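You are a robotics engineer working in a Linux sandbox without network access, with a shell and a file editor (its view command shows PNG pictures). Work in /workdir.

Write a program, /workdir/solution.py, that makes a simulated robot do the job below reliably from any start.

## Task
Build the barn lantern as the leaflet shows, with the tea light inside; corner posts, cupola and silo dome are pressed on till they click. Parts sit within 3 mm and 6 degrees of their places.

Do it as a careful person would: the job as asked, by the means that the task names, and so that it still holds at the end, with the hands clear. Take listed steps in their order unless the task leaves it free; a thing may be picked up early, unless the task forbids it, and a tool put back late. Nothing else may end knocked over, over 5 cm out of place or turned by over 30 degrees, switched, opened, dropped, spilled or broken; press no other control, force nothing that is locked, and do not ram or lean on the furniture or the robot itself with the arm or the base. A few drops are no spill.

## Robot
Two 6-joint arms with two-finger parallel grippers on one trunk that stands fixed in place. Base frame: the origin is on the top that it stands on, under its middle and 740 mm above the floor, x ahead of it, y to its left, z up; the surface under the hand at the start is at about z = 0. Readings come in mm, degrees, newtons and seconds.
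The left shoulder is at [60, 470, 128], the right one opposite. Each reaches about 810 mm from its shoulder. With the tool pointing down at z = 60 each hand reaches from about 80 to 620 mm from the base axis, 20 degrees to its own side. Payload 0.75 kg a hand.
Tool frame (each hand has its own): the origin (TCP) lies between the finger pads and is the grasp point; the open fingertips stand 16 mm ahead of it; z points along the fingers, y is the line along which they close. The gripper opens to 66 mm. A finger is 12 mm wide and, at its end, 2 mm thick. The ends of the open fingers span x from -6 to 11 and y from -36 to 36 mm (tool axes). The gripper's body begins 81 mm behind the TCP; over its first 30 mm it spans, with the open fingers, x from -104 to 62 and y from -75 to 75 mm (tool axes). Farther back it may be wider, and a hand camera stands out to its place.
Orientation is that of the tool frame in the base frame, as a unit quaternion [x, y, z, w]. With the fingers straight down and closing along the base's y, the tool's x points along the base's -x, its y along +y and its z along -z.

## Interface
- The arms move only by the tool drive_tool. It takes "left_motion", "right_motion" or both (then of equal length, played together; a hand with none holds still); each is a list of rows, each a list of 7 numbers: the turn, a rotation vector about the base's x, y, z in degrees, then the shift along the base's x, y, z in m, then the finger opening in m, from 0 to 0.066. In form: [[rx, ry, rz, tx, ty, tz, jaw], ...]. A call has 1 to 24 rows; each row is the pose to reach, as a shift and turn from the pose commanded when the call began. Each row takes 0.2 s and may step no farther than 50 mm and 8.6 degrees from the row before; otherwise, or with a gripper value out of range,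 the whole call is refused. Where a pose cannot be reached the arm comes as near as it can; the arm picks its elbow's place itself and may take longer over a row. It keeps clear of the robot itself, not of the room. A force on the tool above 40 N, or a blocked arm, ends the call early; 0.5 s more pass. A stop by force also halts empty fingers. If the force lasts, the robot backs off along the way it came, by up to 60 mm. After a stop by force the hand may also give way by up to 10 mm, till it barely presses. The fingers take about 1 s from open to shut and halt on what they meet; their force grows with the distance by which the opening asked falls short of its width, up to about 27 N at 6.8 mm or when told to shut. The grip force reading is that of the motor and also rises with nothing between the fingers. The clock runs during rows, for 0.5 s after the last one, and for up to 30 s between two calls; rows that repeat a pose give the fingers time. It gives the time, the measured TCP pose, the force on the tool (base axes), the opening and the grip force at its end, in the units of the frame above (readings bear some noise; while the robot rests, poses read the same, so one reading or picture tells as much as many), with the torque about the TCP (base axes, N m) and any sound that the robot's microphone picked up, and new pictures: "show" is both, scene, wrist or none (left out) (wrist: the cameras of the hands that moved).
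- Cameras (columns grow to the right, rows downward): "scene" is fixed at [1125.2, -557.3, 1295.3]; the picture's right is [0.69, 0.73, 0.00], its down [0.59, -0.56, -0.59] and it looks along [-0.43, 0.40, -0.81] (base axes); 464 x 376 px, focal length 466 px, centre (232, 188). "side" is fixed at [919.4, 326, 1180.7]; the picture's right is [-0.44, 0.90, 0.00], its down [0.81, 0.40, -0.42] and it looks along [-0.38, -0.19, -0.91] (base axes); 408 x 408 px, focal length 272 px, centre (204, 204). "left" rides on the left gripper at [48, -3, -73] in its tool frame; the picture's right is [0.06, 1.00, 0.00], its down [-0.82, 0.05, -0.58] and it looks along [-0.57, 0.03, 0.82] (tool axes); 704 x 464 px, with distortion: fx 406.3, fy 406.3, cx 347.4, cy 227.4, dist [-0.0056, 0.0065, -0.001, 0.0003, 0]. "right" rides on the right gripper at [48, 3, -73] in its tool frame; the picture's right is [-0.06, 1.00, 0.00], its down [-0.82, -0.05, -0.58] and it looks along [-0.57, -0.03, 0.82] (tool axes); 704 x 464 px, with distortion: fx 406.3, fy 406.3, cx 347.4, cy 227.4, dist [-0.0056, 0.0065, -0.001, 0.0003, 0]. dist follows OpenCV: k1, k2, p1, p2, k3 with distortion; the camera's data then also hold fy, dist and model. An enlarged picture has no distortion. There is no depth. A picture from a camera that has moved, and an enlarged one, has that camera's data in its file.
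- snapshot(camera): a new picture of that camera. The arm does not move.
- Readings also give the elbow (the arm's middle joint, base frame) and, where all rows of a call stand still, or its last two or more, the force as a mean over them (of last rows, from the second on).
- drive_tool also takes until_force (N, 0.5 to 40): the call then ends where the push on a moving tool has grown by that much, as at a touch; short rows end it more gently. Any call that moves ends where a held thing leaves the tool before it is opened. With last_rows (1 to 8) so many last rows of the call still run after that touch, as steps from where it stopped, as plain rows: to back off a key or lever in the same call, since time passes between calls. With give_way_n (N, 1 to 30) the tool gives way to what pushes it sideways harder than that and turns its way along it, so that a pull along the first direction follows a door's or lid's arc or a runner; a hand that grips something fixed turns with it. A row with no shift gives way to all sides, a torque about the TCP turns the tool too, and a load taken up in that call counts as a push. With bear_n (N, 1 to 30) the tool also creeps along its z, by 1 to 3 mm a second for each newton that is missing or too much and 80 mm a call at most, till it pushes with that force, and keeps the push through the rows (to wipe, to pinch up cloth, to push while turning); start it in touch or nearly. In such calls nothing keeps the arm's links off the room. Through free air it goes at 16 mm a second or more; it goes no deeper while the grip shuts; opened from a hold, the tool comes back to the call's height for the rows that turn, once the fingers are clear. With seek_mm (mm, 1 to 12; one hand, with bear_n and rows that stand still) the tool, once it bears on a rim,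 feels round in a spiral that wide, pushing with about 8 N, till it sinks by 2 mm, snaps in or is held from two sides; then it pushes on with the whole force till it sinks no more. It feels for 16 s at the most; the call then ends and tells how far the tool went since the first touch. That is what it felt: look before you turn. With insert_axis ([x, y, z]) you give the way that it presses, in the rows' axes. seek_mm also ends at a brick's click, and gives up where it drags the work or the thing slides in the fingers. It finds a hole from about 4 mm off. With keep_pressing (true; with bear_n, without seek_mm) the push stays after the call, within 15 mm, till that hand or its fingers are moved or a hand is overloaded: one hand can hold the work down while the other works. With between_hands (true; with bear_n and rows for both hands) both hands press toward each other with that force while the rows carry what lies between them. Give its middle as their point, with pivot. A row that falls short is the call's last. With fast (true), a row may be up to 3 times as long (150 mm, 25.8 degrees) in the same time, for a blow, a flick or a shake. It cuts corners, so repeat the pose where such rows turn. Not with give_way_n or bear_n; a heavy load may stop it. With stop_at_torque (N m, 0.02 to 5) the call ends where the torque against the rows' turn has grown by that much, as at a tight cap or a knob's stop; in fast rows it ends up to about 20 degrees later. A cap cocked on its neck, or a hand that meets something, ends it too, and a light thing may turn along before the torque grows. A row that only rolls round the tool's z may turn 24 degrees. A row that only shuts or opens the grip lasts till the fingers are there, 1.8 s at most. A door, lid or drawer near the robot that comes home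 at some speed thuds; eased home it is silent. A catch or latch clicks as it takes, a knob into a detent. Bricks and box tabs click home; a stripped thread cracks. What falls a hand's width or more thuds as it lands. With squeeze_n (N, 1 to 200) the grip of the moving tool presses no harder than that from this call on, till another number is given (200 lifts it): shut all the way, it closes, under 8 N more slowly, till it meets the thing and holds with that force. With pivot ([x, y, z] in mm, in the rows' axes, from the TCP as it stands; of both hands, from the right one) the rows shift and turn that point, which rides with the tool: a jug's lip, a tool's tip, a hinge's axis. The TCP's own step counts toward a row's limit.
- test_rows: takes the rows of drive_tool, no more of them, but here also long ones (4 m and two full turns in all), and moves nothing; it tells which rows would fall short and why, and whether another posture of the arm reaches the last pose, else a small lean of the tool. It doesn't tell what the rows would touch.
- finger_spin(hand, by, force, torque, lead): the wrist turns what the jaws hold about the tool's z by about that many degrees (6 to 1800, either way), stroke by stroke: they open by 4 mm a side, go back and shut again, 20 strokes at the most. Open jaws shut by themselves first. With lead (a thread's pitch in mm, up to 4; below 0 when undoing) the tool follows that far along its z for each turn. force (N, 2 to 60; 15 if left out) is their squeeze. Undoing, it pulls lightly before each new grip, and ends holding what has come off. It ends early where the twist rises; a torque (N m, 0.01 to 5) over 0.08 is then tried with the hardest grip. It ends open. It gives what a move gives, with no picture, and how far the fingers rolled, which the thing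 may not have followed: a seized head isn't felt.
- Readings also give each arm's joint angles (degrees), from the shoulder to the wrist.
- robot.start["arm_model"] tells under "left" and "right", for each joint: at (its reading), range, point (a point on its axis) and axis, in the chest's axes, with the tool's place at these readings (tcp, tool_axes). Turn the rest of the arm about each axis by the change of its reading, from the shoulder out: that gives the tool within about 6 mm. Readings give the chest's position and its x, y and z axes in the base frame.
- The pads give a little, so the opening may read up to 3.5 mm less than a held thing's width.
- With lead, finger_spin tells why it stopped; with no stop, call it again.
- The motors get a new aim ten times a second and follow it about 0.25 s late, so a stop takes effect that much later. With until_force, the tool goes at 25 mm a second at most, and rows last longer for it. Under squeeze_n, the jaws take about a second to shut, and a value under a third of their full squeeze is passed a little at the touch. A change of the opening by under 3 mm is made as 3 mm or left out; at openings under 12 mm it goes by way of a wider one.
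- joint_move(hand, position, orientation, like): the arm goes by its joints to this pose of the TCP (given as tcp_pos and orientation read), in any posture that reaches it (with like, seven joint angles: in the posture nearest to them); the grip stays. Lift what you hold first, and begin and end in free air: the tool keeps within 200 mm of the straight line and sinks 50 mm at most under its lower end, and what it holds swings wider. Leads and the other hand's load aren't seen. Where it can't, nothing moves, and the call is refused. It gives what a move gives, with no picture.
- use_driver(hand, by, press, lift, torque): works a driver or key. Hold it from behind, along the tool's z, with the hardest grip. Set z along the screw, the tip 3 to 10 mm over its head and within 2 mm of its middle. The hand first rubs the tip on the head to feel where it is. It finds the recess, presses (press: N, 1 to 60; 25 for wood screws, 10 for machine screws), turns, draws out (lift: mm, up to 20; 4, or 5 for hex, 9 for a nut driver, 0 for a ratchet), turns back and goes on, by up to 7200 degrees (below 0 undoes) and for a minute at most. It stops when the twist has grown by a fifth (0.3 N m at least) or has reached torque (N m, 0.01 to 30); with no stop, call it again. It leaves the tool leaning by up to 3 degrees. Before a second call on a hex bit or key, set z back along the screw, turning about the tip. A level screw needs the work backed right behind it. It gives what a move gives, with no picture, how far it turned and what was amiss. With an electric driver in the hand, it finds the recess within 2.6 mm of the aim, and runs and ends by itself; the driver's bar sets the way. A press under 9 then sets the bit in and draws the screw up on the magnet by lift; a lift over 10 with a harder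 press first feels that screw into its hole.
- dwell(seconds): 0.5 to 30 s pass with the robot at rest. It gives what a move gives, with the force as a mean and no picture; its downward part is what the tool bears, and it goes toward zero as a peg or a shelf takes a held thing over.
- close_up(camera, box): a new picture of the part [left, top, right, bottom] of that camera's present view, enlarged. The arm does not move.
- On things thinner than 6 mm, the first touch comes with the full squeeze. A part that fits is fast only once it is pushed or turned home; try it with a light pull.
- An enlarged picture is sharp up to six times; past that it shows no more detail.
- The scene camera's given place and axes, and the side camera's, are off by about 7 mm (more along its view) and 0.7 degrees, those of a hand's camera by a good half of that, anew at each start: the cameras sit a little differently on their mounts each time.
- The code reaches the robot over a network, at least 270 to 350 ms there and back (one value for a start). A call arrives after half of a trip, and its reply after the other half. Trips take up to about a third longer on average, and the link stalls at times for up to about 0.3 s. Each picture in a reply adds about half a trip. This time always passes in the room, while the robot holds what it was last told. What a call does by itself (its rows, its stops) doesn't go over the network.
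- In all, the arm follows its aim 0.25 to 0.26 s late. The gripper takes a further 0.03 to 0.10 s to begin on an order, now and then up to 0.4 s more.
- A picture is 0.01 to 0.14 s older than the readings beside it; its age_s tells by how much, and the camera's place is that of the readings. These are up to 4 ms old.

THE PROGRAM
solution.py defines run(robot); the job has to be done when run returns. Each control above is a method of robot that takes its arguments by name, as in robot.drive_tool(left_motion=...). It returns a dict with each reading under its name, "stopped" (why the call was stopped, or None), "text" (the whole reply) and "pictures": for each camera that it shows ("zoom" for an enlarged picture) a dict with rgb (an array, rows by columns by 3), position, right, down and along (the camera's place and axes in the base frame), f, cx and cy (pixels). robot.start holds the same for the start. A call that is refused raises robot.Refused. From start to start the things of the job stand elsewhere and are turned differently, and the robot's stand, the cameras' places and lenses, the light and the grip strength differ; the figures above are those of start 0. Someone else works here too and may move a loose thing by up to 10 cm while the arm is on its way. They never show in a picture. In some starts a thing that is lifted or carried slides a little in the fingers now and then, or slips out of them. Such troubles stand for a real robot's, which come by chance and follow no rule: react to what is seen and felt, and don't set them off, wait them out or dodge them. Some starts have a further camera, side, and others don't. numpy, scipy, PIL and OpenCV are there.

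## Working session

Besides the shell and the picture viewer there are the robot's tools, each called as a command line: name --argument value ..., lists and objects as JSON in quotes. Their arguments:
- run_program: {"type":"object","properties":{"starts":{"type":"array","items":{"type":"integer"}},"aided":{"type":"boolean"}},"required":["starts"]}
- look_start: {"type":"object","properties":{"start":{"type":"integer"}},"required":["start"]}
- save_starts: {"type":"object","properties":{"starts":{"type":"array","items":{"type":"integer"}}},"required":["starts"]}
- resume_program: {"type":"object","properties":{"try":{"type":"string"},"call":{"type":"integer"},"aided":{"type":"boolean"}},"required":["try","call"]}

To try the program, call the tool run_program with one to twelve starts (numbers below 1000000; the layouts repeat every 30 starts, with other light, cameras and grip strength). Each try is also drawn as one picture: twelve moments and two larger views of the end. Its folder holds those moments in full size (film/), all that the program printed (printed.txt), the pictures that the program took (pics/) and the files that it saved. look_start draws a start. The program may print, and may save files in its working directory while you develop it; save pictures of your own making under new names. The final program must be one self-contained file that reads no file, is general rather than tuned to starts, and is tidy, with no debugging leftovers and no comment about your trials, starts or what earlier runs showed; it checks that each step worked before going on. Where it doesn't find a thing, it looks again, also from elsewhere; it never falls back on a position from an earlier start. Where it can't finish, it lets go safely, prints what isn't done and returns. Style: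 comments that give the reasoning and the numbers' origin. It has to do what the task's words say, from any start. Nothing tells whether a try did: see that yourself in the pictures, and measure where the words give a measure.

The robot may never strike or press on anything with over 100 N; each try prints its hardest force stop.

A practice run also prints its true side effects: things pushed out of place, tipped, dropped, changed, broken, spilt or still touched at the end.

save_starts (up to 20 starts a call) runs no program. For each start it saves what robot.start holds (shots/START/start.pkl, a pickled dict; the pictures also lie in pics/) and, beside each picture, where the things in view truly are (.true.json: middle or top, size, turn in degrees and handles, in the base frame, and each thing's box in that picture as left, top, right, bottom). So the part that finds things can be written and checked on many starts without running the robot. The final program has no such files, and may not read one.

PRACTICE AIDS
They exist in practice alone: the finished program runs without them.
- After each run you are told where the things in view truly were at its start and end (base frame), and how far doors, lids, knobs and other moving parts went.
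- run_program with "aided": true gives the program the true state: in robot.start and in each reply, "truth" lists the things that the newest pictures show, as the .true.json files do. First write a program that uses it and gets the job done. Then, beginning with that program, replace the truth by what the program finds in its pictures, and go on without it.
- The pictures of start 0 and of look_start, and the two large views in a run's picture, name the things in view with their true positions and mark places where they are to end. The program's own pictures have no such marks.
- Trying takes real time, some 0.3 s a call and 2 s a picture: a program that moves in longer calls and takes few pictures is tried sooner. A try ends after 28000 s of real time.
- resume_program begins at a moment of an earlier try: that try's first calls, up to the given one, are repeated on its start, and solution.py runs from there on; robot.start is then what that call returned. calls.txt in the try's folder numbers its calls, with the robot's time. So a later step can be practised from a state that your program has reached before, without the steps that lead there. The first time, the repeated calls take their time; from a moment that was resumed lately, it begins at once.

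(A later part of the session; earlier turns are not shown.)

run_program --starts '[0,1,2,3,5,7]' --aided true

```text
start 0: the program ran to its end; ended at 2070 s after 1131 calls; force stops 0; side effects: none; picture: runs/018_start0/film.png
truly, at the start (base frame, mm): barn yard base middle [508.0, -4.0, 7.0], turned -146.0 degrees; led tea light middle [560.0, -379.0, 27.0], turned 129.0 degrees; barn side wall middle [524.0, -236.0, 40.0], turned 102.0 degrees; barn side wall middle [556.0, 210.0, 40.0], turned 85.0 degrees; barn door wall middle [510.0, -368.0, 60.0], turned 102.0 degrees; barn rear wall middle [527.0, 339.0, 60.0], turned 85.0 degrees; barn roof middle [408.0, -307.0, 43.0], turned 15.0 degrees; fish weather vane middle [267.0, 270.0, 15.0], turned 72.0 degrees; barn silo middle [482.0, 319.0, 58.0], turned -81.0 degrees; picket fence middle [481.0, 211.0, 28.0], turned 85.0 degrees; barn corner post middle [625.0, -379.0, 45.0], turned 102.0 degrees; barn corner post middle [639.0, 364.0, 45.0], turned 85.0 degrees; barn corner post middle [614.0, -325.0, 45.0], turned 102.0 degrees; barn corner post middle [635.0, 309.0, 45.0], turned 85.0 degrees; barn cupola middle [363.0, 321.0, 14.0], turned 133.0 degrees; silo dome middle [652.0, 208.0, 20.0], turned -89.0 degrees
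truly, at the end (base frame, mm): barn yard base middle [386.0, 25.0, 7.0], turned 84.0 degrees; led tea light middle [383.0, -3.0, 24.0], turned -127.0 degrees; barn side wall middle [378.0, -44.0, 47.0], turned 174.0 degrees; barn side wall middle [388.0, 39.0, 47.0], turned -7.0 degrees; barn door wall middle [428.0, -8.0, 67.0], turned -96.0 degrees; barn rear wall middle [337.0, 2.0, 67.0], turned 84.0 degrees; barn roof middle [382.0, -3.0, 107.0], turned 84.0 degrees; fish weather vane middle [382.0, -3.0, 173.0], turned 83.0 degrees; barn silo middle [371.0, 90.0, 55.0], turned -34.0 degrees; picket fence middle [441.0, 81.0, 25.0], turned 84.0 degrees; barn corner post middle [332.0, -39.0, 42.0], turned -6.0 degrees; barn corner post middle [424.0, -50.0, 42.0], turned 83.0 degrees; barn corner post middle [433.0, 34.0, 42.0], turned -6.0 degrees; barn cupola middle [382.0, -3.0, 152.0], turned 104.0 degrees; silo dome middle [371.0, 90.0, 109.0], turned -157.0 degrees; hand towel middle [350.0, -672.0, -75.0], its own corners [[475.0, -675.0, -186.0], [231.0, -644.0, -179.0], [236.0, -668.0, -186.0], [473.0, -691.0, -179.0]], 8% lying open
cpu 183 wall 3048 done 15

start 1: the program ran to its end; ended at 1360 s after 718 calls; force stops 0; side effects: none; picture: runs/018_start1/film.png
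truly, at the start (base frame, mm): barn yard base middle [533.0, -11.0, 7.0], turned 94.0 degrees; led tea light middle [685.0, -313.0, 23.0], turned -44.0 degrees; barn side wall middle [561.0, -219.0, 40.0], turned 91.0 degrees; barn side wall middle [548.0, 195.0, 40.0], turned 93.0 degrees; barn door wall middle [523.0, -346.0, 60.0], turned 91.0 degrees; barn rear wall middle [501.0, 319.0, 60.0], turned 93.0 degrees; barn roof middle [448.0, -241.0, 43.0], turned 91.0 degrees; fish weather vane middle [368.0, 97.0, 15.0], turned 151.0 degrees; barn silo middle [446.0, 293.0, 58.0], turned -18.0 degrees; picket fence middle [473.0, 186.0, 28.0], turned 93.0 degrees; barn corner post middle [634.0, -377.0, 45.0], turned 91.0 degrees; barn corner post middle [609.0, 358.0, 45.0], turned 93.0 degrees; barn corner post middle [633.0, -322.0, 45.0], turned 91.0 degrees; barn corner post middle [612.0, 303.0, 45.0], turned 93.0 degrees; barn cupola middle [344.0, 289.0, 14.0], turned -73.0 degrees; silo dome middle [667.0, 149.0, 18.0], turned -118.0 degrees
truly, at the end (base frame, mm): barn yard base middle [422.0, -26.0, 7.0], turned 96.0 degrees; led tea light middle [425.0, -54.0, 24.0], turned 43.0 degrees; barn side wall middle [430.0, -95.0, 47.0], turned 6.0 degrees; barn side wall middle [420.0, -12.0, 47.0], turned -174.0 degrees; barn door wall middle [470.0, -49.0, 67.0], turned -84.0 degrees; barn rear wall middle [380.0, -59.0, 67.0], turned -84.0 degrees; barn roof middle [447.0, -240.0, 43.0], turned 91.0 degrees; fish weather vane middle [367.0, 98.0, 15.0], turned 153.0 degrees; barn silo middle [446.0, 293.0, 58.0], turned -18.0 degrees; picket fence middle [473.0, 186.0, 28.0], turned 93.0 degrees; barn corner post middle [384.0, -100.0, 42.0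], turned -174.0 degrees; barn corner post middle [375.0, -17.0, 42.0], turned 6.0 degrees; barn corner post middle [475.0, -91.0, 42.0], turned -174.0 degrees; barn corner post middle [466.0, -7.0, 42.0], turned 96.0 degrees; barn cupola middle [344.0, 289.0, 14.0], turned -74.0 degrees; silo dome middle [705.0, 120.0, 12.0], turned -137.0 degrees
EXC TypeError("can't multiply sequence by non-int of type 'numpy.bool'")
cpu 179 wall 2235 done 9

start 2: the program ran to its end; ended at 519 s after 169 calls; force stops 0; side effects: none; picture: runs/018_start2/film.png
truly, at the start (base frame, mm): barn yard base middle [467.0, 89.0, 7.0], turned -103.0 degrees; led tea light middle [541.0, -277.0, 27.0], turned -129.0 degrees; barn side wall middle [517.0, -151.0, 40.0], turned 90.0 degrees; barn side wall middle [558.0, 292.0, 40.0], turned 83.0 degrees; barn door wall middle [477.0, -278.0, 60.0], turned 90.0 degrees; barn rear wall middle [533.0, 423.0, 60.0], turned 83.0 degrees; barn roof middle [406.0, -135.0, 43.0], turned -31.0 degrees; fish weather vane middle [413.0, 272.0, 23.0], turned 158.0 degrees; barn silo middle [586.0, 447.0, 58.0], turned 169.0 degrees; picket fence middle [483.0, 296.0, 28.0], turned 83.0 degrees; barn corner post middle [587.0, -311.0, 45.0], turned 90.0 degrees; barn corner post middle [646.0, 443.0, 45.0], turned 83.0 degrees; barn corner post middle [587.0, -256.0, 45.0], turned 90.0 degrees; barn corner post middle [640.0, 388.0, 45.0], turned 83.0 degrees; barn cupola middle [364.0, 324.0, 14.0], turned 173.0 degrees; silo dome middle [659.0, 319.0, 20.0], turned -125.0 degrees
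truly, at the end (base frame, mm): barn yard base middle [467.0, 89.0, 7.0], turned -103.0 degrees; led tea light middle [541.0, -277.0, 27.0], turned -129.0 degrees; barn side wall middle [517.0, -151.0, 40.0], turned 90.0 degrees; barn side wall middle [506.0, 321.0, 40.0], turned 85.0 degrees; barn door wall middle [477.0, -278.0, 60.0], turned 90.0 degrees; barn rear wall middle [479.0, 482.0, 60.0], turned 85.0 degrees; barn roof middle [406.0, -135.0, 43.0], turned -31.0 degrees; fish weather vane middle [363.0, 295.0, 23.0], turned 160.0 degrees; barn silo middle [538.0, 416.0, 29.0], turned -161.0 degrees; picket fence middle [431.0, 323.0, 28.0], turned 85.0 degrees; barn corner post middle [587.0, -311.0, 45.0], turned 90.0 degrees; barn corner post middle [589.0, 475.0, 45.0], turned 85.0 degrees; barn corner post middle [587.0, -256.0, 45.0], turned 90.0 degrees; barn corner post middle [585.0, 420.0, 45.0], turned 85.0 degrees; barn cupola middle [314.0, 342.0, 14.0], turned 11.0 degrees; silo dome middle [607.0, 352.0, 20.0], turned -123.0 degrees
EXC Setback('the base is not to be seen')
cpu 303 wall 1040 done 0

start 3: the program ran to its end; ended at 474 s after 163 calls; force stops 0; side effects: none; picture: runs/018_start3/film.png
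truly, at the start (base frame, mm): barn yard base middle [534.0, 102.0, 7.0], turned -157.0 degrees; led tea light middle [613.0, -121.0, 27.0], turned 135.0 degrees; barn side wall middle [525.0, -128.0, 40.0], turned 99.0 degrees; barn side wall middle [483.0, 282.0, 40.0], turned 96.0 degrees; barn door wall middle [504.0, -260.0, 60.0], turned 99.0 degrees; barn rear wall middle [431.0, 404.0, 60.0], turned 96.0 degrees; barn roof middle [416.0, -165.0, 43.0], turned 99.0 degrees; fish weather vane middle [265.0, 309.0, 15.0], turned -5.0 degrees; barn silo middle [362.0, 414.0, 58.0], turned 71.0 degrees; picket fence middle [409.0, 269.0, 28.0], turned 96.0 degrees; barn corner post middle [618.0, -276.0, 45.0], turned 99.0 degrees; barn corner post middle [537.0, 448.0, 45.0], turned 96.0 degrees; barn corner post middle [610.0, -222.0, 45.0], turned 99.0 degrees; barn corner post middle [542.0, 393.0, 45.0], turned 96.0 degrees; barn cupola middle [320.0, 181.0, 14.0], turned -130.0 degrees; silo dome middle [532.0, 271.0, 20.0], turned -116.0 degrees
truly, at the end (base frame, mm): barn yard base middle [534.0, 102.0, 7.0], turned -157.0 degrees; led tea light middle [613.0, -121.0, 27.0], turned 135.0 degrees; barn side wall middle [525.0, -128.0, 40.0], turned 99.0 degrees; barn side wall middle [483.0, 282.0, 40.0], turned 96.0 degrees; barn door wall middle [504.0, -260.0, 60.0], turned 99.0 degrees; barn rear wall middle [430.0, 403.0, 60.0], turned 96.0 degrees; barn roof middle [416.0, -165.0, 43.0], turned 99.0 degrees; fish weather vane middle [265.0, 309.0, 15.0], turned -5.0 degrees; barn silo middle [335.0, 407.0, 29.0], turned 174.0 degrees; picket fence middle [409.0, 269.0, 28.0], turned 96.0 degrees; barn corner post middle [618.0, -276.0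, 45.0], turned 99.0 degrees; barn corner post middle [537.0, 448.0, 45.0], turned 96.0 degrees; barn corner post middle [610.0, -222.0, 45.0], turned 99.0 degrees; barn corner post middle [542.0, 393.0, 45.0], turned 96.0 degrees; barn cupola middle [320.0, 181.0, 14.0], turned -130.0 degrees; silo dome middle [532.0, 271.0, 20.0], turned -116.0 degrees
EXC Setback('the base is not to be seen')
cpu 330 wall 996 done 0

start 5: the program ran to its end; ended at 2026 s after 1111 calls; force stops 0; side effects: none; picture: runs/018_start5/film.png
truly, at the start (base frame, mm): barn yard base middle [454.0, 66.0, 7.0], turned -25.0 degrees; led tea light middle [556.0, -177.0, 27.0], turned 88.0 degrees; barn side wall middle [507.0, -169.0, 40.0], turned 102.0 degrees; barn side wall middle [511.0, 274.0, 40.0], turned 88.0 degrees; barn door wall middle [495.0, -301.0, 60.0], turned 102.0 degrees; barn rear wall middle [474.0, 402.0, 60.0], turned 88.0 degrees; barn roof middle [383.0, -176.0, 43.0], turned 118.0 degrees; fish weather vane middle [317.0, 254.0, 15.0], turned -88.0 degrees; barn silo middle [404.0, 463.0, 58.0], turned 22.0 degrees; picket fence middle [436.0, 271.0, 28.0], turned 88.0 degrees; barn corner post middle [610.0, -310.0, 45.0], turned 102.0 degrees; barn corner post middle [585.0, 432.0, 45.0], turned 88.0 degrees; barn corner post middle [598.0, -256.0, 45.0], turned 102.0 degrees; barn corner post middle [583.0, 377.0, 45.0], turned 88.0 degrees; barn cupola middle [293.0, 363.0, 14.0], turned -34.0 degrees; silo dome middle [623.0, 226.0, 19.0], turned 132.0 degrees
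truly, at the end (base frame, mm): barn yard base middle [372.0, 55.0, 7.0], turned 80.0 degrees; led tea light middle [367.0, 27.0, 24.0], turned 151.0 degrees; barn side wall middle [359.0, -14.0, 47.0], turned 170.0 degrees; barn side wall middle [375.0, 69.0, 47.0], turned -10.0 degrees; barn door wall middle [412.0, 19.0, 67.0], turned -100.0 degrees; barn rear wall middle [322.0, 36.0, 67.0], turned -100.0 degrees; barn roof middle [367.0, 28.0, 107.0], turned -100.0 degrees; fish weather vane middle [367.0, 29.0, 173.0], turned 79.0 degrees; barn silo middle [362.0, 121.0, 55.0], turned -143.0 degrees; picket fence middle [430.0, 108.0, 25.0], turned -101.0 degrees; barn corner post middle [420.0, 61.0, 42.0], turned 169.0 degrees; barn corner post middle [405.0, -22.0, 42.0], turned 80.0 degrees; barn corner post middle [329.0, 77.0, 42.0], turned -100.0 degrees; barn cupola middle [367.0, 28.0, 152.0], turned 90.0 degrees; silo dome middle [362.0, 121.0, 109.0], turned 75.0 degrees; barn lantern parts board middle [477.0, 340.0, 10.0], turned 88.0 degrees
cpu 176 wall 3089 done 15

start 7: the program ran to its end; ended at 771 s after 292 calls; force stops 0; side effects: none; picture: runs/018_start7/film.png
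truly, at the start (base frame, mm): barn yard base middle [500.0, 10.0, 7.0], turned -177.0 degrees; led tea light middle [612.0, -351.0, 27.0], turned 87.0 degrees; barn side wall middle [571.0, -207.0, 40.0], turned 105.0 degrees; barn side wall middle [516.0, 237.0, 40.0], turned 94.0 degrees; barn door wall middle [564.0, -340.0, 60.0], turned 105.0 degrees; barn rear wall middle [466.0, 360.0, 60.0], turned 94.0 degrees; barn roof middle [466.0, -255.0, 43.0], turned 105.0 degrees; fish weather vane middle [269.0, 316.0, 15.0], turned -12.0 degrees; barn silo middle [384.0, 320.0, 58.0], turned -5.0 degrees; picket fence middle [441.0, 226.0, 28.0], turned 94.0 degrees; barn corner post middle [679.0, -344.0, 45.0], turned 105.0 degrees; barn corner post middle [573.0, 401.0, 45.0], turned 94.0 degrees; barn corner post middle [665.0, -291.0, 45.0], turned 105.0 degrees; barn corner post middle [577.0, 347.0, 45.0], turned 94.0 degrees; barn cupola middle [345.0, 253.0, 22.0], turned -16.0 degrees; silo dome middle [628.0, 180.0, 18.0], turned 170.0 degrees
truly, at the end (base frame, mm): barn yard base middle [398.0, 0.0, 7.0], turned 99.0 degrees; led tea light middle [612.0, -351.0, 27.0], turned 87.0 degrees; barn side wall middle [571.0, -207.0, 40.0], turned 105.0 degrees; barn side wall middle [516.0, 237.0, 40.0], turned 94.0 degrees; barn door wall middle [564.0, -340.0, 60.0], turned 105.0 degrees; barn rear wall middle [466.0, 360.0, 60.0], turned 94.0 degrees; barn roof middle [466.0, -255.0, 43.0], turned 105.0 degrees; fish weather vane middle [269.0, 316.0, 15.0], turned -12.0 degrees; barn silo middle [384.0, 320.0, 58.0], turned -5.0 degrees; picket fence middle [441.0, 226.0, 28.0], turned 94.0 degrees; barn corner post middle [679.0, -344.0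, 45.0], turned 105.0 degrees; barn corner post middle [573.0, 401.0, 45.0], turned 94.0 degrees; barn corner post middle [665.0, -291.0, 45.0], turned 105.0 degrees; barn corner post middle [577.0, 347.0, 45.0], turned 94.0 degrees; barn cupola middle [345.0, 253.0, 22.0], turned -16.0 degrees; silo dome middle [628.0, 180.0, 18.0], turned 170.0 degrees
EXC Setback('the tea light is no longer where it was')
cpu 257 wall 1221 done 0
```

```bash
cd /workdir && cat src/06_arm.py src/07_hand.py src/08_bench.py
```

```text
class Arm:
    """Moves one arm to true poses, although its joints are soft, stick and are read with offsets."""
    GIVE = np.array([0.8, 0.216, 0.252, 1.1, 0.7, 2.0])   # degrees by which a joint yields to 1 N m
    STICK = np.array([0.3, 0.18, 0.1, 0.08, 0.05, 0.3])   # degrees by which it trails when unloaded
    RUB = 0.45                                            # its friction grows by this share of the load

    def __init__(self, robot, name):
        self.robot, self.name = robot, name
        self.link = Linkage(robot.start["arm_model"][name], np.array(robot.start["chest position"]))
        self.offsets, self.root = np.zeros(6), np.zeros(3)
        self.learnt = np.zeros((3, 6))  # the lag beyond the model, for each way a joint can go
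        self.clicked = False
        self.read(robot.start)
        self.jaw = min(self.gap, 66.0)
        self.aim = self.link.tool(self.q - self.lag(self.q, np.zeros(6, int)))
        self.aim_known = False

    def read(self, reply):
        get = lambda key: reply[self.name + "_" + key]
        self.reading = pose(get("tcp_pos"), Rotation.from_quat(get("orientation")).as_matrix())
        self.q = self.link.solve(self.reading)[0]
        self.gap, self.force = get("finger_gap"), np.array(get("contact_force"))
        self.stop = reply.get("stopped")
        self.clicked |= any(word in str(reply.get("heard")) for word in ("snap", "click"))

    def place(self, q):
        return pose(self.root) @ self.link.tool(q + self.offsets)

    @property
    def tool(self):
        return self.place(self.q)

    def solve(self, T):
        q, room = self.link.solve(pose(-self.root) @ T)
        return q - self.offsets, room

    def lag(self, q, way, force=(0, 0, 0), at=(0, 0, 0)):
        """How far the joints rest off their aim after going that way (1, -1, or 0 to stay put)."""
        sag = self.GIVE * self.link.torques(q, force, at)
        return sag - way * (self.STICK + self.RUB * np.abs(sag)) + self.learnt[way, np.arange(6)]

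    def play(self, aims, **options):
        """Sends joint aims as rows, with more rows in between where a step is too long."""
        poses, before = [], self.link.solve(self.aim)[0]
        for q in aims:
            step = untwist(inv(self.link.tool(before)) @ self.link.tool(q))
            n = int(max(np.linalg.norm(step[:3]) / 40, np.linalg.norm(step[3:]) / 7.5)) + 1
            poses += [self.link.tool(x) for x in np.linspace(before, q, n + 1)[1:]]
            before = q
        for i in range(0, len(poses), 24):
            rows = [[*untwist(T @ inv(self.aim))[3:], *(T - self.aim)[:3, 3] / 1000, self.jaw / 1000]
                    for T in poses[i:i + 24]]
            self.read(self.robot.drive_tool(**{self.name + "_motion": np.array(rows).tolist()}, **options))
            self.aim = poses[i:i + 24][-1]
            if self.stop:
                self.aim, self.aim_known = self.link.tool(self.q - self.lag(self.q, np.zeros(6, int))), False
                return False
        return True

    def find_aim(self):
        """Rows count from the last aim, which isn't told; a joint move sets it outright."""
        self.read(self.robot.joint_move(hand=self.name, position=self.aim[:3, 3].tolist(),
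                                        orientation=Rotation.from_matrix(self.aim[:3, :3]).as_quat().tolist(),
                                        like=self.link.to_reading(self.q)))
        self.aim_known = True

    def follow(self, path, push=0.0, still=0.03, **options):
        """Leads the joints along a path, each aimed ahead by as much as it will trail.

        With push, they are aimed further by as much as they yield when the fingertips press down so hard.
        """
        aims, before = [], self.q
        for q in path:
            way = (np.sign(q - before) * (np.abs(q - before) > still)).astype(int)
            aims.append(q - self.lag(q, way, push * UP, PAD))
            before = np.where(way != 0, q, before)
        self.way = way
        return self.play(aims, **options)

    def straight(self, T, step=8.0, **options):
        start = self.tool
        v = untwist(inv(start) @ T)
        n = int(max(np.linalg.norm(v[:3]) / step, np.linalg.norm(v[3:]) / 5)) + 1
        return self.follow([self.solve(start @ twist(v * (i + 1) / n))[0] for i in range(n)], **options)

    def settle(self, T, at=PAD, within=0.8):
        """Corrects until a point of the tool is about that near its place, and tells whether it is.

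        Every move scatters by more than half a millimetre, so each try is content with a little less.
        """
        goal = self.solve(T)[0]
        for patience in np.linspace(1, 3, 9):
            self.learnt[self.way, np.arange(6)] += np.clip(0.3 * (self.q - goal), -0.15, 0.15) * (self.way != 0)
            if np.linalg.norm((apply(self.tool, at) - apply(T, at)) * (1, 1, 0.6)) < within * patience:
                return True
            goal = self.correction(T, at)
            self.follow([goal])
        return False

    def correction(self, T, at):
        return self.solve(T)[0]

    def sink(self, home, at, pushes, until=-2.5):
        """Leads a point of the tool straight down toward its place at the pose home, or to a height above that.

        Whenever it doesn't get on, the next of the pushes is used. It ends at a click. Returns the height left.
        """
        height = lambda: (apply(self.tool, at) - apply(home, at))[2]
        for push in pushes:
            while (before := height()) > until and not self.clicked:
                step = 2 if before < until + 14 else 6
                self.straight(shift(0, 0, before - step) @ home, 3, push=push)
                if before - height() < 0.7:
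                    break
        return height()

    def fingers(self, jaw, **options):
        self.jaw = float(np.clip(jaw, 0, 66))
        self.play([self.link.solve(self.aim)[0]], **options)


# ----------------------------------------------------------------------------
# Hands: an arm with its body and camera, which finds its way among the things
# ----------------------------------------------------------------------------

class Setback(Exception):
    """Something didn't go as planned; a fresh look and another try may help."""


def separation(these, those, enough=30.0):
    """The least distance between two sets of bodies, less what they are grown by."""
    least, those = enough, [(b, inv(b.world)) for b in those]
    for a in these:
        A = a.world
        for b, back in those:
            T, spare = back @ A, a.grow + b.grow
            reach = (np.abs(T[:3, :3]) @ (a.shape.high - a.shape.low) + b.shape.high - b.shape.low) / 2
            if (np.abs(apply(T, a.shape.middle) - b.shape.middle) - reach).max() - spare < least:
                least = min(least, b.shape.distance(apply(T, a.shape.cloud)).min() - spare,
                            a.shape.distance(apply(inv(T), b.shape.cloud)).min() - spare)
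    return least


def gripper(tool, gap):
    """The two fingers and the palm on a tool frame."""
    return [Frame(shift(0, side * gap / 2, 0), tool, FINGERS[side], 0.5) for side in (-1, 1)] + [
        Frame(np.eye(4), tool, PALM, 3)]


class Camera:
    def __init__(self, robot, name, frame):
        self.robot, self.name = robot, name
        self.lens = View(robot.start["pictures"][name], frame)

    def take(self, point=None, half=0.0):
        """A new picture: all of it, or enlarged to show half mm on every side of a point."""
        share = 1 if point is None else max(2 * half * self.lens.scale(point) / self.lens.size[1], 1 / 6)
        if share > 0.8:
            return self.robot.snapshot(camera=self.name)["pictures"][self.name]
        size = np.round(self.lens.size * share)
        corner = np.clip(np.round(self.lens.project([point])[0] - size / 2), 0, self.lens.size - size)
        box = [int(edge) for edge in (*corner, *(corner + size))]
        return self.robot.close_up(camera=self.name, box=box)["pictures"]["zoom"]


class Hand(Arm):
    PACE = np.array([3.5, 3.5, 4.5, 7, 7, 7])  # degrees a row; about 180 mm a second at the tool
    MARGIN = 25.0                              # at that pace it strays from its way by up to 15 mm

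    def __init__(self, robot, name, bench):
        self.frame, self.bench, self.load = Frame(np.eye(4)), bench, None
        super().__init__(robot, name)
        self.told_mount = inv(self.reading) @ camera_pose(robot.start["pictures"][name])
        self.mount = Frame(self.told_mount, self.frame)
        self.camera = Camera(robot, name, self.mount)
        # Above its own side of the table, where it hides nothing and is in nobody's way.
        self.rest = self.solve(shift(330, 1.1 * self.link.shoulder[1], 280) @ turn("y", 180))[0]

    def read(self, reply):
        super().read(reply)
        self.frame.local = self.tool

    def play(self, aims, **options):
        """As the arm's, but a stop or a lost load is a setback."""
        stop = None if super().play(aims, **options) else self.stop
        if stop and self.load:
            super().play([self.link.solve(self.aim)[0]] * 6)  # time for empty fingers to shut
        if self.load and self.gap < 1.5:
            part = self.drop_load()
            part.known = False
            raise Setback(f"the {part.name} has slipped out of the {self.name} hand")
        if stop:
            raise Setback(f"the {self.name} arm has stopped: {stop}")

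    def take_load(self, part):
        self.load = part
        part.put(part.world, self.frame)

    def drop_load(self):
        part, self.load = self.load, None
        part.put(part.world)
        return part

    def bodies(self, q=None, gap=None):
        """The arm's pieces, and what it carries, as they stand now or would at q."""
        q = self.q if q is None else q
        shoulder, elbow, _, tool = (pose(self.root) @ T for T in self.link.links(q + self.offsets))
        load = [Frame(tool @ self.load.local, None, self.load.shape)] if self.load else []
        return [*gripper(Frame(tool), self.gap if gap is None else gap),
                Frame(elbow, None, FOREARM, 4), Frame(shoulder, None, UPPER_ARM, 4), *load]

    def clearance(self, q, gap=None, ignore=(), enough=30.0):
        things = [body for body in self.bench.obstacles() if body not in ignore]
        if self.other not in ignore:
            things += [Frame(body.world, None, body.shape, body.grow + 10) for body in self.other.bodies()]
        return separation(self.bodies(q, gap), things, enough)

    def strain(self, T):
        """How awkward these tool poses are for the arm: 0 is easy, infinite is out of reach."""
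        q, room = self.solve(T)
        cost = (np.clip(10 - room, 0, None) / 8) ** 2 + (q[..., 3] / 85) ** 4
        cramped = (q[..., 2] > 150) | (q[..., 1] < -55)  # the hand would come near its own arm
        return np.where((room < 1) | (np.abs(q[..., 3]) > 110) | cramped, np.inf, cost)

    def way_out(self, q, gap):
        """Short straight steps from a tight spot to where the hand is free. The list begins with q."""
        T, first = self.place(q), self.clearance(q, gap)
        back, inward = -T[:3, 2], unit((self.link.shoulder - T[:3, 3]) * (1, 1, 0))
        ways = [(min(first, self.MARGIN), [q])]
        for direction in (UP, back, UP + back, 2 * UP + inward, UP + 2 * inward) if first < self.MARGIN else ():
            path, room = [q], first
            while len(path) < 12 and room < self.MARGIN:
                P = pose(12 * len(path) * unit(direction)) @ T
                path = path + [self.solve(P)[0]]
                room, before = self.clearance(path[-1], gap), room
                if self.strain(P) == np.inf or room < min(first, before, 12) - 1.5:
                    break
                ways.append((min(room, self.MARGIN), path))
        return max(ways, key=lambda way: way[0] - len(way[1]) / 2)[1]

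    def route(self, goal):
        """Joint angles along a free way to goal: out of a tight spot, over raised points if need be, and in."""
        def raised(q, up, back):
            T = self.place(q)
            inward = unit((self.link.shoulder - T[:3, 3]) * (1, 1, 0))
            return np.r_[self.solve(pose(up * UP + back * inward) @ T)[0][:3], q[3:]]

        gap = max(self.gap, self.jaw)
        way_out, way_in = self.way_out(self.q, gap), self.way_out(goal, gap)[::-1]
        ends = way_out[-1], way_in[0]
        first, last = (self.clearance(q, gap) for q in ends)
        lifts = [None, (50, 0), (30, 80), (100, 40), (90, 150), (170, 110), (170, 220)]
        ways = [[ends[0], *[raised(q, *lift) for q, lift in zip(ends, pair) if lift], ends[1]]
                for pair in itertools.product(lifts, lifts)]
        rows = lambda way: np.r_[0, np.cumsum(np.abs(np.diff(way, axis=0) / self.PACE).max(1))]
        for margin, way in itertools.product((self.MARGIN, 12), sorted(ways, key=lambda way: rows(way)[-1])):
            marks = rows(way) * self.MARGIN / margin  # a narrow way is taken more slowly
            n = int(marks[-1]) + 3
            pace = np.minimum(np.minimum(np.arange(n), np.arange(n)[::-1]) + 1, 3)  # eased at both ends
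            at = np.cumsum(pace) / pace.sum() * marks[-1]
            path = np.array([np.interp(at, marks, joint) for joint in np.transpose(way)]).T
            # Near its ends a way need only be as free as they are.
            need = np.minimum(margin, np.minimum(first + 3 * at, last + 3 * (marks[-1] - at))) - 2
            if path[:, 2].min() > min(25, self.q[2] - 1) and all(
                    self.clearance(q, gap, enough=least) >= least for q, least in zip(path, need)):
                return [*way_out[1:], *path, *way_in[1:]]
        return None

    def travel(self, goal):
        path = self.route(goal)
        if path is None and not self.other.load and (aside := self.other.route(self.other.rest)):
            self.other.follow(aside)
            path = self.route(goal)
        if path is None:
            raise Setback(f"the {self.name} hand finds no free way")
        self.learnt *= 0.5  # it holds only in part for another posture
        self.follow(path)

    def park(self):
        if np.abs(self.q - self.rest).max() > 5:
            self.travel(self.rest)
        if not self.aim_known:
            self.find_aim()

    def look(self, point=None, halves=(0.0,)):
        """Views from this hand. Their camera hangs on a frame of its own, the tool as it stood then."""
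        pictures = [self.camera.take(point, half) for half in halves]
        self.q = self.link.solve(camera_pose(pictures[-1]) @ inv(self.told_mount))[0]
        self.frame.local = self.tool
        camera = Frame(self.mount.local, Frame(self.tool))
        return [View(picture, camera, self.bench.screens()) for picture in pictures]

    def viewpoints(self, point, distances, elevations):
        """Postures that show a point between the open fingers: joint angles, their cost and the camera's place."""
        holds = np.array([turn("z", 90 + roll) @ shift(0, 0, -d) @ turn("x", nod) @ inv(self.mount.local)
                          for roll in steps(75, 25) for d in distances for nod in (-14, 0, 14)])
        sights = np.array([pose(point) @ turn("z", a) @ turn("y", 90 + e)
                           for a in range(0, 360, 15) for e in elevations])
        T = (sights[:, None] @ holds).reshape(-1, 4, 4)
        cost = self.strain(T) + np.resize([0, 0.2, 0.7], len(T))
        T = T[cost < 2]
        return self.solve(T)[0], cost[cost < 2], (T @ self.mount.local)[:, :3, 3]


# ----------------------------------------------------------------------------
# The bench: where everything is believed to be
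# ----------------------------------------------------------------------------

class Thing(Frame):
    def __init__(self, name, shape=None, grow=-0.15):
        self.name, self.kind, self.known = name, KIT.get(name), False
        super().__init__(np.eye(4), None, shape or self.kind.shape, grow)


class Seat(Frame):
    """Where a part belongs. Once filled it follows its part, and so do the seats on top of it."""

    def __init__(self, name, parent, local, entry=None):
        self.name, self.kind, self.part, self.entry = name, KIT[name], None, entry or KIT[name].entry
        self.home, self.clicked = local, False
        super().__init__(local, parent, self.kind.shape)

    @property
    def done(self):
        return bool(self.part) and (self.clicked or not self.kind.clicks)

    def alike(self, T):
        """Of the poses in which the part looks as it does at T, the one nearest to this seat's."""
        if self.kind.ways == Kind.ROUND:
            return T @ turn("z", yaw_of(inv(T) @ self.world))
        return max(T @ self.kind.spins, key=lambda S: (S * self.world)[:3, :3].sum())

    def holds(self, part):
        """Whether the part sits in its place. The job allows 3 mm and 6 degrees; some is kept for measuring errors."""
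        error = inv(self.parent.world @ self.home) @ self.alike(part.world)
        off = apply(error, self.shape.middle) - self.shape.middle
        return np.linalg.norm(off) < 2.5 and np.linalg.norm(untwist(error)[3:]) < 4.5

    def fill(self, part):
        self.put(self.parent.world @ self.home if self.clicked else self.alike(part.world), self.parent)
        self.part, part.parent, part.local = part, self, np.eye(4)

    def clear(self):
        self.part.put(self.part.world)
        self.part, self.local, self.clicked = None, self.home, False


class Bench:
    def __init__(self, robot):
        self.table = Frame(np.eye(4), None, blocks((-500, 1500, -1500, 1500, -100, 0), spacing=3000), 0)
        self.base, self.leaflet = Thing("base"), Thing("leaflet", leaflet_shape(), 8)
        self.trays = {side: Thing("tray", tray_shape(side)) for side in (-1, 1)}
        self.parts = [Thing(name) for step in LEAFLET for name, _, _ in step]
        self.steps, frames = [], {"base": self.base}
        for step in LEAFLET:
            self.steps.append([Seat(name, frames[under], local) for name, under, local in step])
            frames[step[0][0]] = self.steps[-1][0]
        self.seats = [seat for step in self.steps for seat in step]
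        self.expected = []  # seats that a plan is to count as filled already
        self.hands = [Hand(robot, name, self) for name in ("right", "left")]
        for hand, other in (self.hands, self.hands[::-1]):
            hand.other = other

    def things(self):
        return [t for t in (self.base, self.leaflet, *self.trays.values(), *self.parts) if t.known]

    def obstacles(self):
        return [self.table, *self.expected] + [t for t in self.things() if all(t is not hand.load for hand in self.hands)]

    def screens(self):
        return [body for hand in self.hands for body in hand.bodies()[:5]]

    def lantern(self):
        return [self.base] + [seat.part for seat in self.seats if seat.part]

    def loose(self, name=None):
        return [p for p in self.parts if p not in self.lantern() and name in (None, p.name)]

    def flats(self):
        return [self.table, self.base, *self.trays.values()]

    def ground(self, places):
        """The height of the table, tray or base under these places."""
        heights = np.zeros(len(places))
        for thing, top in [(self.base, YARD)] + [(tray, FELT) for tray in self.trays.values()]:
            if thing.known:
                probes = np.c_[places[:, :2], np.full(len(places), 4.0)]
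                heights[thing.shape.distance(apply(inv(thing.world), probes)) < 0] = top
        return heights
```

```bash
cd /workdir; cat src/09_eyes.py
```

```text
# ----------------------------------------------------------------------------
# Finding things, and finding out where the cameras and hands truly are
# ----------------------------------------------------------------------------

SURE = 0.68                                   # agreement of a true match; chance reaches about 0.55
CERTAIN = 0.85
LEVEL = (15, 15, 0.01, 0.01, 0.01, 5)         # the play of what lies flat on the table
LOOSE = (5, 5, 3, 8, 8, 15)                   # the play of a part, which may lean on a tray's edge
SEATED = (1, 1, 1, 1.5, 1.5, 1.5)
HELD = (3, 1.5, 3, 4, 10, 4)                  # in the tool's axes; a part swivels most about the closing line
CALIBRATED = (0.6, 0.6, 0.6, 0.2, 0.2, 0.2)   # what is left of a hand's error


def around(centre, reach, step, heights=(0,)):
    return lattice(centre[0] + steps(reach[0], step), centre[1] + steps(reach[1], step), heights)


def yawed(middle, reach, step):
    return [turn("z", middle + yaw) for yaw in steps(reach, step)]


def cameras_of(views):
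    return {view.camera.parent: CALIBRATED for view in views if view.camera.parent}


class Eyes:
    def __init__(self, robot, bench):
        self.bench = bench
        self.scene = Camera(robot, "scene", Frame(camera_pose(robot.start["pictures"]["scene"])))
        self.laden = {}
        for side, tray in bench.trays.items():  # a tray is easiest to know together with what stands in it
            shape = Shape()
            shape.add(tray.shape, np.eye(4))
            for name, T in tray_layout(side):
                shape.add(KIT[name].shape, T)
            self.laden[tray] = Frame(np.eye(4), tray, shape.finish(50))

    def overview(self, point=None, half=0.0):
        return View(self.scene.take(point, half), self.scene.lens.camera, self.bench.screens())

    def visit(self, hand, point, distances=(300, 380), elevations=(45, 60, 75), liking=lambda q, eyes: 0):
        """Takes the hand to where it sees the point. Tells whether it found such a place."""
        q, cost, eyes = hand.viewpoints(point, distances, elevations)
        order = np.argsort(cost + np.abs((q - hand.q) / hand.PACE).max(1) / 40 - liking(q, eyes)) if len(q) else []
        free = (q[i] for i in order if hand.clearance(q[i], 66, enough=20) >= 20)
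        for path in filter(None, map(hand.route, itertools.islice(free, 12))):
            hand.follow(path)
            if hand.jaw < 66:
                hand.fingers(66)
            return True
        return False

    def survey(self, centre, reach):
        """Views of a stretch of the table, from the hand on that side and from the scene camera."""
        hand = self.bench.hands[int(centre[1] > 0)]
        hand.other.park()
        views = []
        for k, x in enumerate(centre[0] + np.linspace(-1, 1, int(reach[0] // 80) + 1) * 0.62 * reach[0]):
            for y in (centre[1] + np.linspace(-1, 1, max(int(reach[1] // 110), 2)) * 0.45 * reach[1])[::(-1) ** k]:
                point = np.array([x, y, 20])
                steep = lambda q, eyes: 3 * unit(eyes - point)[:, 2] - np.linalg.norm(eyes - point, axis=1) / 200
                views += hand.look() if self.visit(hand, point, liking=steep) else []
        hand.park()
        return views + [self.overview(np.r_[centre[:2], 20], max(reach))]

    def find_fixtures(self):
        """Finds the base, the trays and the leaflet in the scene camera's picture."""
        bench, view = self.bench, self.overview()
        for thing, centre, reach, turns in (
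                (bench.base, (510, 0), (200, 300), yawed(0, 180, 7.5)),
                (bench.leaflet, (290, 0), (150, 250), yawed(0, 33, 3)),
                *[(tray, (500, 290 * side), (180, 250), yawed(0, 36, 4)) for side, tray in bench.trays.items()]):
            body, matches = self.laden.get(thing, thing), []
            for hint in search([view], body, turns, around(centre, reach, 7), LEVEL, [], 6, 250):
                closer = self.overview(apply(hint.pose, body.shape.middle), 1.2 * body.shape.radius)
                matches += search([closer], body, yawed(yaw_of(hint.pose), 6, 2), around(hint.pose[:2, 3], (21, 21), 3),
                                  LEVEL, [], 2.5, tries=2)[:1]
                if matches[-1].agreement > SURE:
                    break
            thing.local, thing.known = max(matches, key=lambda match: match.sharpness).pose, True

    def fit_mount(self, hand):
        """A hand camera sits up to 10 mm off its told place; its own fingers show where."""
        views, fingers = [], []
        for gap in 30, 66:
            hand.fingers(gap)
            views.append(View(hand.camera.take(), hand.mount))
            fingers.append(gripper(hand.frame, hand.gap)[:2])
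        for slack, view, seen in zip(((6, 3, 1), (2, 0.7)), views[::-1], fingers[::-1]):
            fit([view], seen, {hand.mount: (3, 3, 6, 0.2, 0.2, 0.2)}, seen, slack)

    def sight_base(self, hand, seen):
        """Looks at the base from a posture unlike those before. Returns the camera's pose on the base."""
        base = self.bench.base
        if seen:
            liking = lambda q, eyes: np.linalg.norm((q[:, None] - seen) / (15, 20, 25, 40, 30, 60), axis=2).min(1)
        else:
            liking = lambda q, eyes: 3 * unit(eyes - base.middle)[:, 2]
        if not self.visit(hand, base.middle, (220, 300, 380)[len(seen) < 3:], (35, 50, 65, 80), liking):
            return None
        view, reach = hand.look()[0], 100 if len(seen) < 2 else 60
        places = around(base.world[:2, 3], (reach, reach), 4, (-16, 0, 16))
        match = search([view], base, yawed(yaw_of(base.world), 9, 3), places, (20, 20, 20, 4, 4, 4),
                       self.bench.things(), 3.5, 250, 2)[0]
        return inv(match.pose) @ view.camera.world if match.agreement > SURE else None

    def solve_arms(self, sightings, mounts):
        """Joint offsets, root shifts, camera turns and the base's pose that explain all sightings best."""
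        base, hands = self.bench.base, self.bench.hands
        spread, start = np.tile([1.5, 2, 2, 3, 3, 3, 4, 4, 3, 0.25, 0.25, 0.25], 2), base.local

        def misses(x):
            base.local = start @ flat(x[-3], x[-2], 0, x[-1])
            for hand, v in zip(hands, (x[:-3] * spread).reshape(2, -1)):
                hand.offsets, hand.root = v[:6], v[6:9]
                hand.mount.local = pose(PAD) @ twist(np.r_[0, 0, 0, v[9:]]) @ pose(-PAD) @ mounts[hand]
                hand.frame.local = hand.tool
            errors = np.array([untwist(inv(base.local) @ hand.place(q) @ hand.mount.local @ inv(camera))
                               for hand, q, camera in sightings]) / (0.4, 0.4, 0.4, 0.2, 0.2, 0.12)
            # Gear play puts a posture off now and then; such a sighting counts for little.
            errors /= (1 + (errors ** 2).mean(1, keepdims=True) / 4) ** 0.3
            return np.r_[errors.ravel(), x[:-3]]

        self.unknowns = least_squares(misses, np.r_[self.unknowns[:-3], 0, 0, 0], xtol=1e-4, max_nfev=25).x
        return np.abs(misses(self.unknowns)[:-24]).reshape(-1, 6).max(1)

    def calibrate(self):
        """The hands are some degrees from where they are read; views of the base tell by how much."""
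        bench, base, camera = self.bench, self.bench.base, self.scene.lens.camera
        for hand in bench.hands:
            self.fit_mount(hand)
        mounts, sightings = {hand: hand.mount.local for hand in bench.hands}, []
        self.unknowns, as_seen = np.zeros(27), base.middle
        for hand in sorted(bench.hands, key=lambda hand: np.linalg.norm(hand.link.shoulder - base.middle)):
            seen = []
            while len(seen) < 14 and sum(sighting[0] is hand for sighting in sightings) < 9:
                sighting = self.sight_base(hand, seen)
                seen.append(hand.q)
                if sighting is not None:
                    sightings.append((hand, hand.q, sighting))
                    before = base.world
                    self.solve_arms(sightings, mounts)
                    for thing in bench.leaflet, *bench.trays.values():  # the scene camera erred alike on these
                        thing.local = base.world @ inv(before) @ thing.local
            hand.park()
        told = camera.local
        swing = np.degrees(np.cross(unit(as_seen - told[:3, 3]), unit(base.middle - told[:3, 3])))
        camera.local = pose(told[:3, 3], (twist(np.r_[0, 0, 0, swing]) @ told)[:3, :3])
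        return agreement(fit([self.overview(base.middle, 130)], [base], {camera: (7, 7, 15, 0.7, 0.7, 0.7)},
                             bench.things(), (6, 3, 1.5)), base) > SURE

    def locate(self, part, views, centre, reach):
        """Seeks a part in these views, in every way that it can lie. Returns the agreement; 0 if not found."""
        kind, others = part.kind, [thing for thing in self.bench.things() if thing is not part]
        places = around(centre, reach, 4 if kind.shape.radius > 45 else 3)
        raised = places + self.bench.ground(places)[:, None] * UP
        matches = []
        leaning = [(turn("y", 18), places)] * (kind.ways == Kind.ROUND)  # with one side on a tray's edge
        for R, spots in [(R, raised) for R in kind.rests] + leaning:
            ways = kind.ways if abs(R[2, 2]) > 0.99 else 1
            yaws = np.arange(0, 360 / ways, max(5, min(15, 320 // kind.shape.radius)))
            turns = [resting(kind.shape, turn("z", yaw) @ R) for yaw in yaws]
            if kind.hue:
                middles = spots + apply(turns[0], kind.shape.middle)
                spots = spots[sum(view.shows(middles, others) * (view.tinted(middles, kind.hue) - 0.45) for view in views) > 0]
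            if len(spots) and all(match.agreement < CERTAIN for match in matches):
                matches += [match for match in search(views, part, turns, spots, LOOSE, others, 2.5, 200)
                            if separation([Frame(match.pose, None, kind.shape)], others) > -4.5]
        best = max(matches, key=lambda match: match.sharpness * match.agreement, default=None)
        part.known = bool(best and best.agreement > SURE)
        if part.known:
            part.put(best.pose)
        return best.agreement if part.known else 0.0

    def take_stock(self):
        """Finds everything on the table."""
        bench = self.bench
        # Until the cameras are calibrated and the parts found, the hands stay above them all and far from the leaflet.
        bench.table.local, grow, bench.leaflet.grow = shift(0, 0, 100), bench.leaflet.grow, 40
        self.find_fixtures()
        self.calibrate()
        self.find_fixtures()
        bench.leaflet.grow = 20
        views = [view for tray in bench.trays.values() for view in self.survey(tray.middle - (30, 0, 0), (230, 220))]
        fixtures = [bench.base, bench.leaflet, *self.laden.values()]
        free = dict.fromkeys([bench.base, bench.leaflet, *bench.trays.values()], LEVEL)
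        fit(views, fixtures, {**free, **cameras_of(views), self.scene.lens.camera: (5, 5, 10, 0.3, 0.3, 0.3)},
            fixtures, (4, 2, 1))
        for side, tray in bench.trays.items():
            for name, holder in tray_layout(side):
                part = next(part for part in bench.loose(name) if not part.known)
                share, part.local = refit(views, part, tray.world @ holder, SEATED, bench.things(), (2.5, 1))
                part.known = share > SURE
        doubtful = [part for part in sorted(bench.parts, key=lambda part: -part.shape.radius)
                    if not part.known and self.locate(part, views, (470, 0), (280, 620)) < CERTAIN]
        bench.table.local, bench.leaflet.grow = np.eye(4), grow
        for part in doubtful:
            if part.known:
                self.check_part(bench.hands[int(part.middle[1] > 0)], part)

    def close_looks(self, hand, bodies, count=2, elevations=(20, 35, 50, 65)):
        """Whole and enlarged views of these bodies, from where they are hidden least and from unlike sides."""
        points = np.vstack([apply(b.world, b.shape.cloud[::len(b.shape.cloud) // 25]) for b in bodies])
        centre = (points.min(0) + points.max(0)) / 2
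        hiders = [thing for thing in self.bench.things() if thing not in bodies] + hand.other.bodies()[:5]
        views = []

        def liking(q, eyes):
            spots, index = np.unique(eyes.round(1), axis=0, return_inverse=True)
            shown = unhidden(np.tile(points, (len(spots), 1)), np.repeat(spots, len(points), 0), hiders)
            shown = shown.reshape(len(spots), -1).mean(1)
            across = [np.linalg.norm(np.cross(unit(spots - centre), unit(view.eye - centre)), axis=1) for view in views]
            across = np.min(across, axis=0) if views else 0
            return (5 * shown / max(shown.max(), 0.1) + 4 * across
                    - np.linalg.norm(spots - centre, axis=1) / 200 - 2 * unit(spots - centre)[:, 2] ** 4)[index.ravel()]

        for _ in range(count):
            if self.visit(hand, centre, (180, 240, 320, 400), elevations, liking):
                views += self.look_at(hand, bodies)
        return views

    def inspect(self, hand, bodies):
        """Close looks from this hand, or else from the other one, or at least from the scene camera."""
        for looker in hand, hand.other:
            if not looker.load:
                looker.other.park()
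                if views := self.close_looks(looker, bodies, elevations=(30, 45, 60, 75)):
                    return views
        return [self.overview(bodies[0].middle, 130)]

    def look_at(self, hand, bodies):
        corners = np.vstack([apply(body.world, body.shape.corners) for body in bodies])
        centre = (corners.min(0) + corners.max(0)) / 2
        return hand.look(centre, (1000, np.linalg.norm(corners - centre, axis=1).max() + 8))

    def gauge(self, views, part, seat=None, guesses=()):
        """Fits a part from where it is believed to be, or else from other guesses. Tells whether it is seen.

        With a seat, the lantern is fitted along with it, so that the cameras' errors cancel between them.
        """
        bench, holder = self.bench, part.parent
        seen, free = [part], cameras_of(views)
        if seat and seat.parent:
            seen += bench.lantern()
            free.update({**dict.fromkeys(seat.parent.chain(), SEATED), bench.base: np.divide(LEVEL, 5)})
        start, outcomes = {frame: frame.local for frame in (part, *free)}, []
        for guess in part.world, *guesses:
            pivot = Frame(holder.world @ pose(PAD) if holder else pose(apply(guess, part.shape.middle)))
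            part.put(guess, pivot)
            report = fit(views, seen, {pivot: HELD if holder else LOOSE, **free}, bench.things(), (5, 2.5, 1.2, 0.6))
            part.put(part.world, holder)
            outcomes.append((agreement(report, part), report, {frame: frame.local for frame in start}))
            for frame in start:
                frame.local = start[frame]
            if outcomes[-1][0] > CERTAIN:
                break
        share, report, poses = max(outcomes, key=lambda outcome: outcome[0])
        self.share, self.tries = share, len(outcomes)
        if share > SURE:
            for frame in poses:
                frame.local = poses[frame]
        if refuted(report, *seen[1:]):
            raise Setback("the base is no longer where it was")
        return share > SURE

    def check_base(self, hand):
        """Looks where the base stands now."""
        bench, base = self.bench, self.bench.base
        views = self.inspect(hand, [base])
        for reach, yaw in (20, 12), (130, 180):
            match = search(views, base, yawed(yaw_of(base.world), yaw, 3), around(base.middle, (reach, reach), 4),
                           LEVEL, bench.things(), 3, tries=3)[0]
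            if match.agreement > SURE:
                base.put(match.pose)
                return
        raise Setback("the base is not to be seen")

    def check_part(self, hand, part):
        """Looks closely at a loose part. Tells whether it still lies as it was believed to."""
        views = self.inspect(hand, [part])
        if not self.gauge(views, part):
            self.locate(part, views + [self.overview(part.middle, 150)], part.middle, (130, 130))
            return False
        if part.kind.ways == Kind.ROUND:  # turned so that one of its pinches closes level
            part.put(part.world @ turn("z", np.degrees(np.arctan2(part.world[2, 1], part.world[2, 0]))))
        return True

    def seek(self, part):
        """Looks for a lost part: around where it was last, then all over the table."""
        bench = self.bench
        stretches = [(part.middle, (130, 130))] * (part.middle[0] > 150) + [((430, y), (300, 330)) for y in (-330, 330)]
        if not any(self.locate(part, self.survey(centre, reach), centre, reach) for centre, reach in stretches):
            raise Setback(f"the {part.name} is not to be seen")
```

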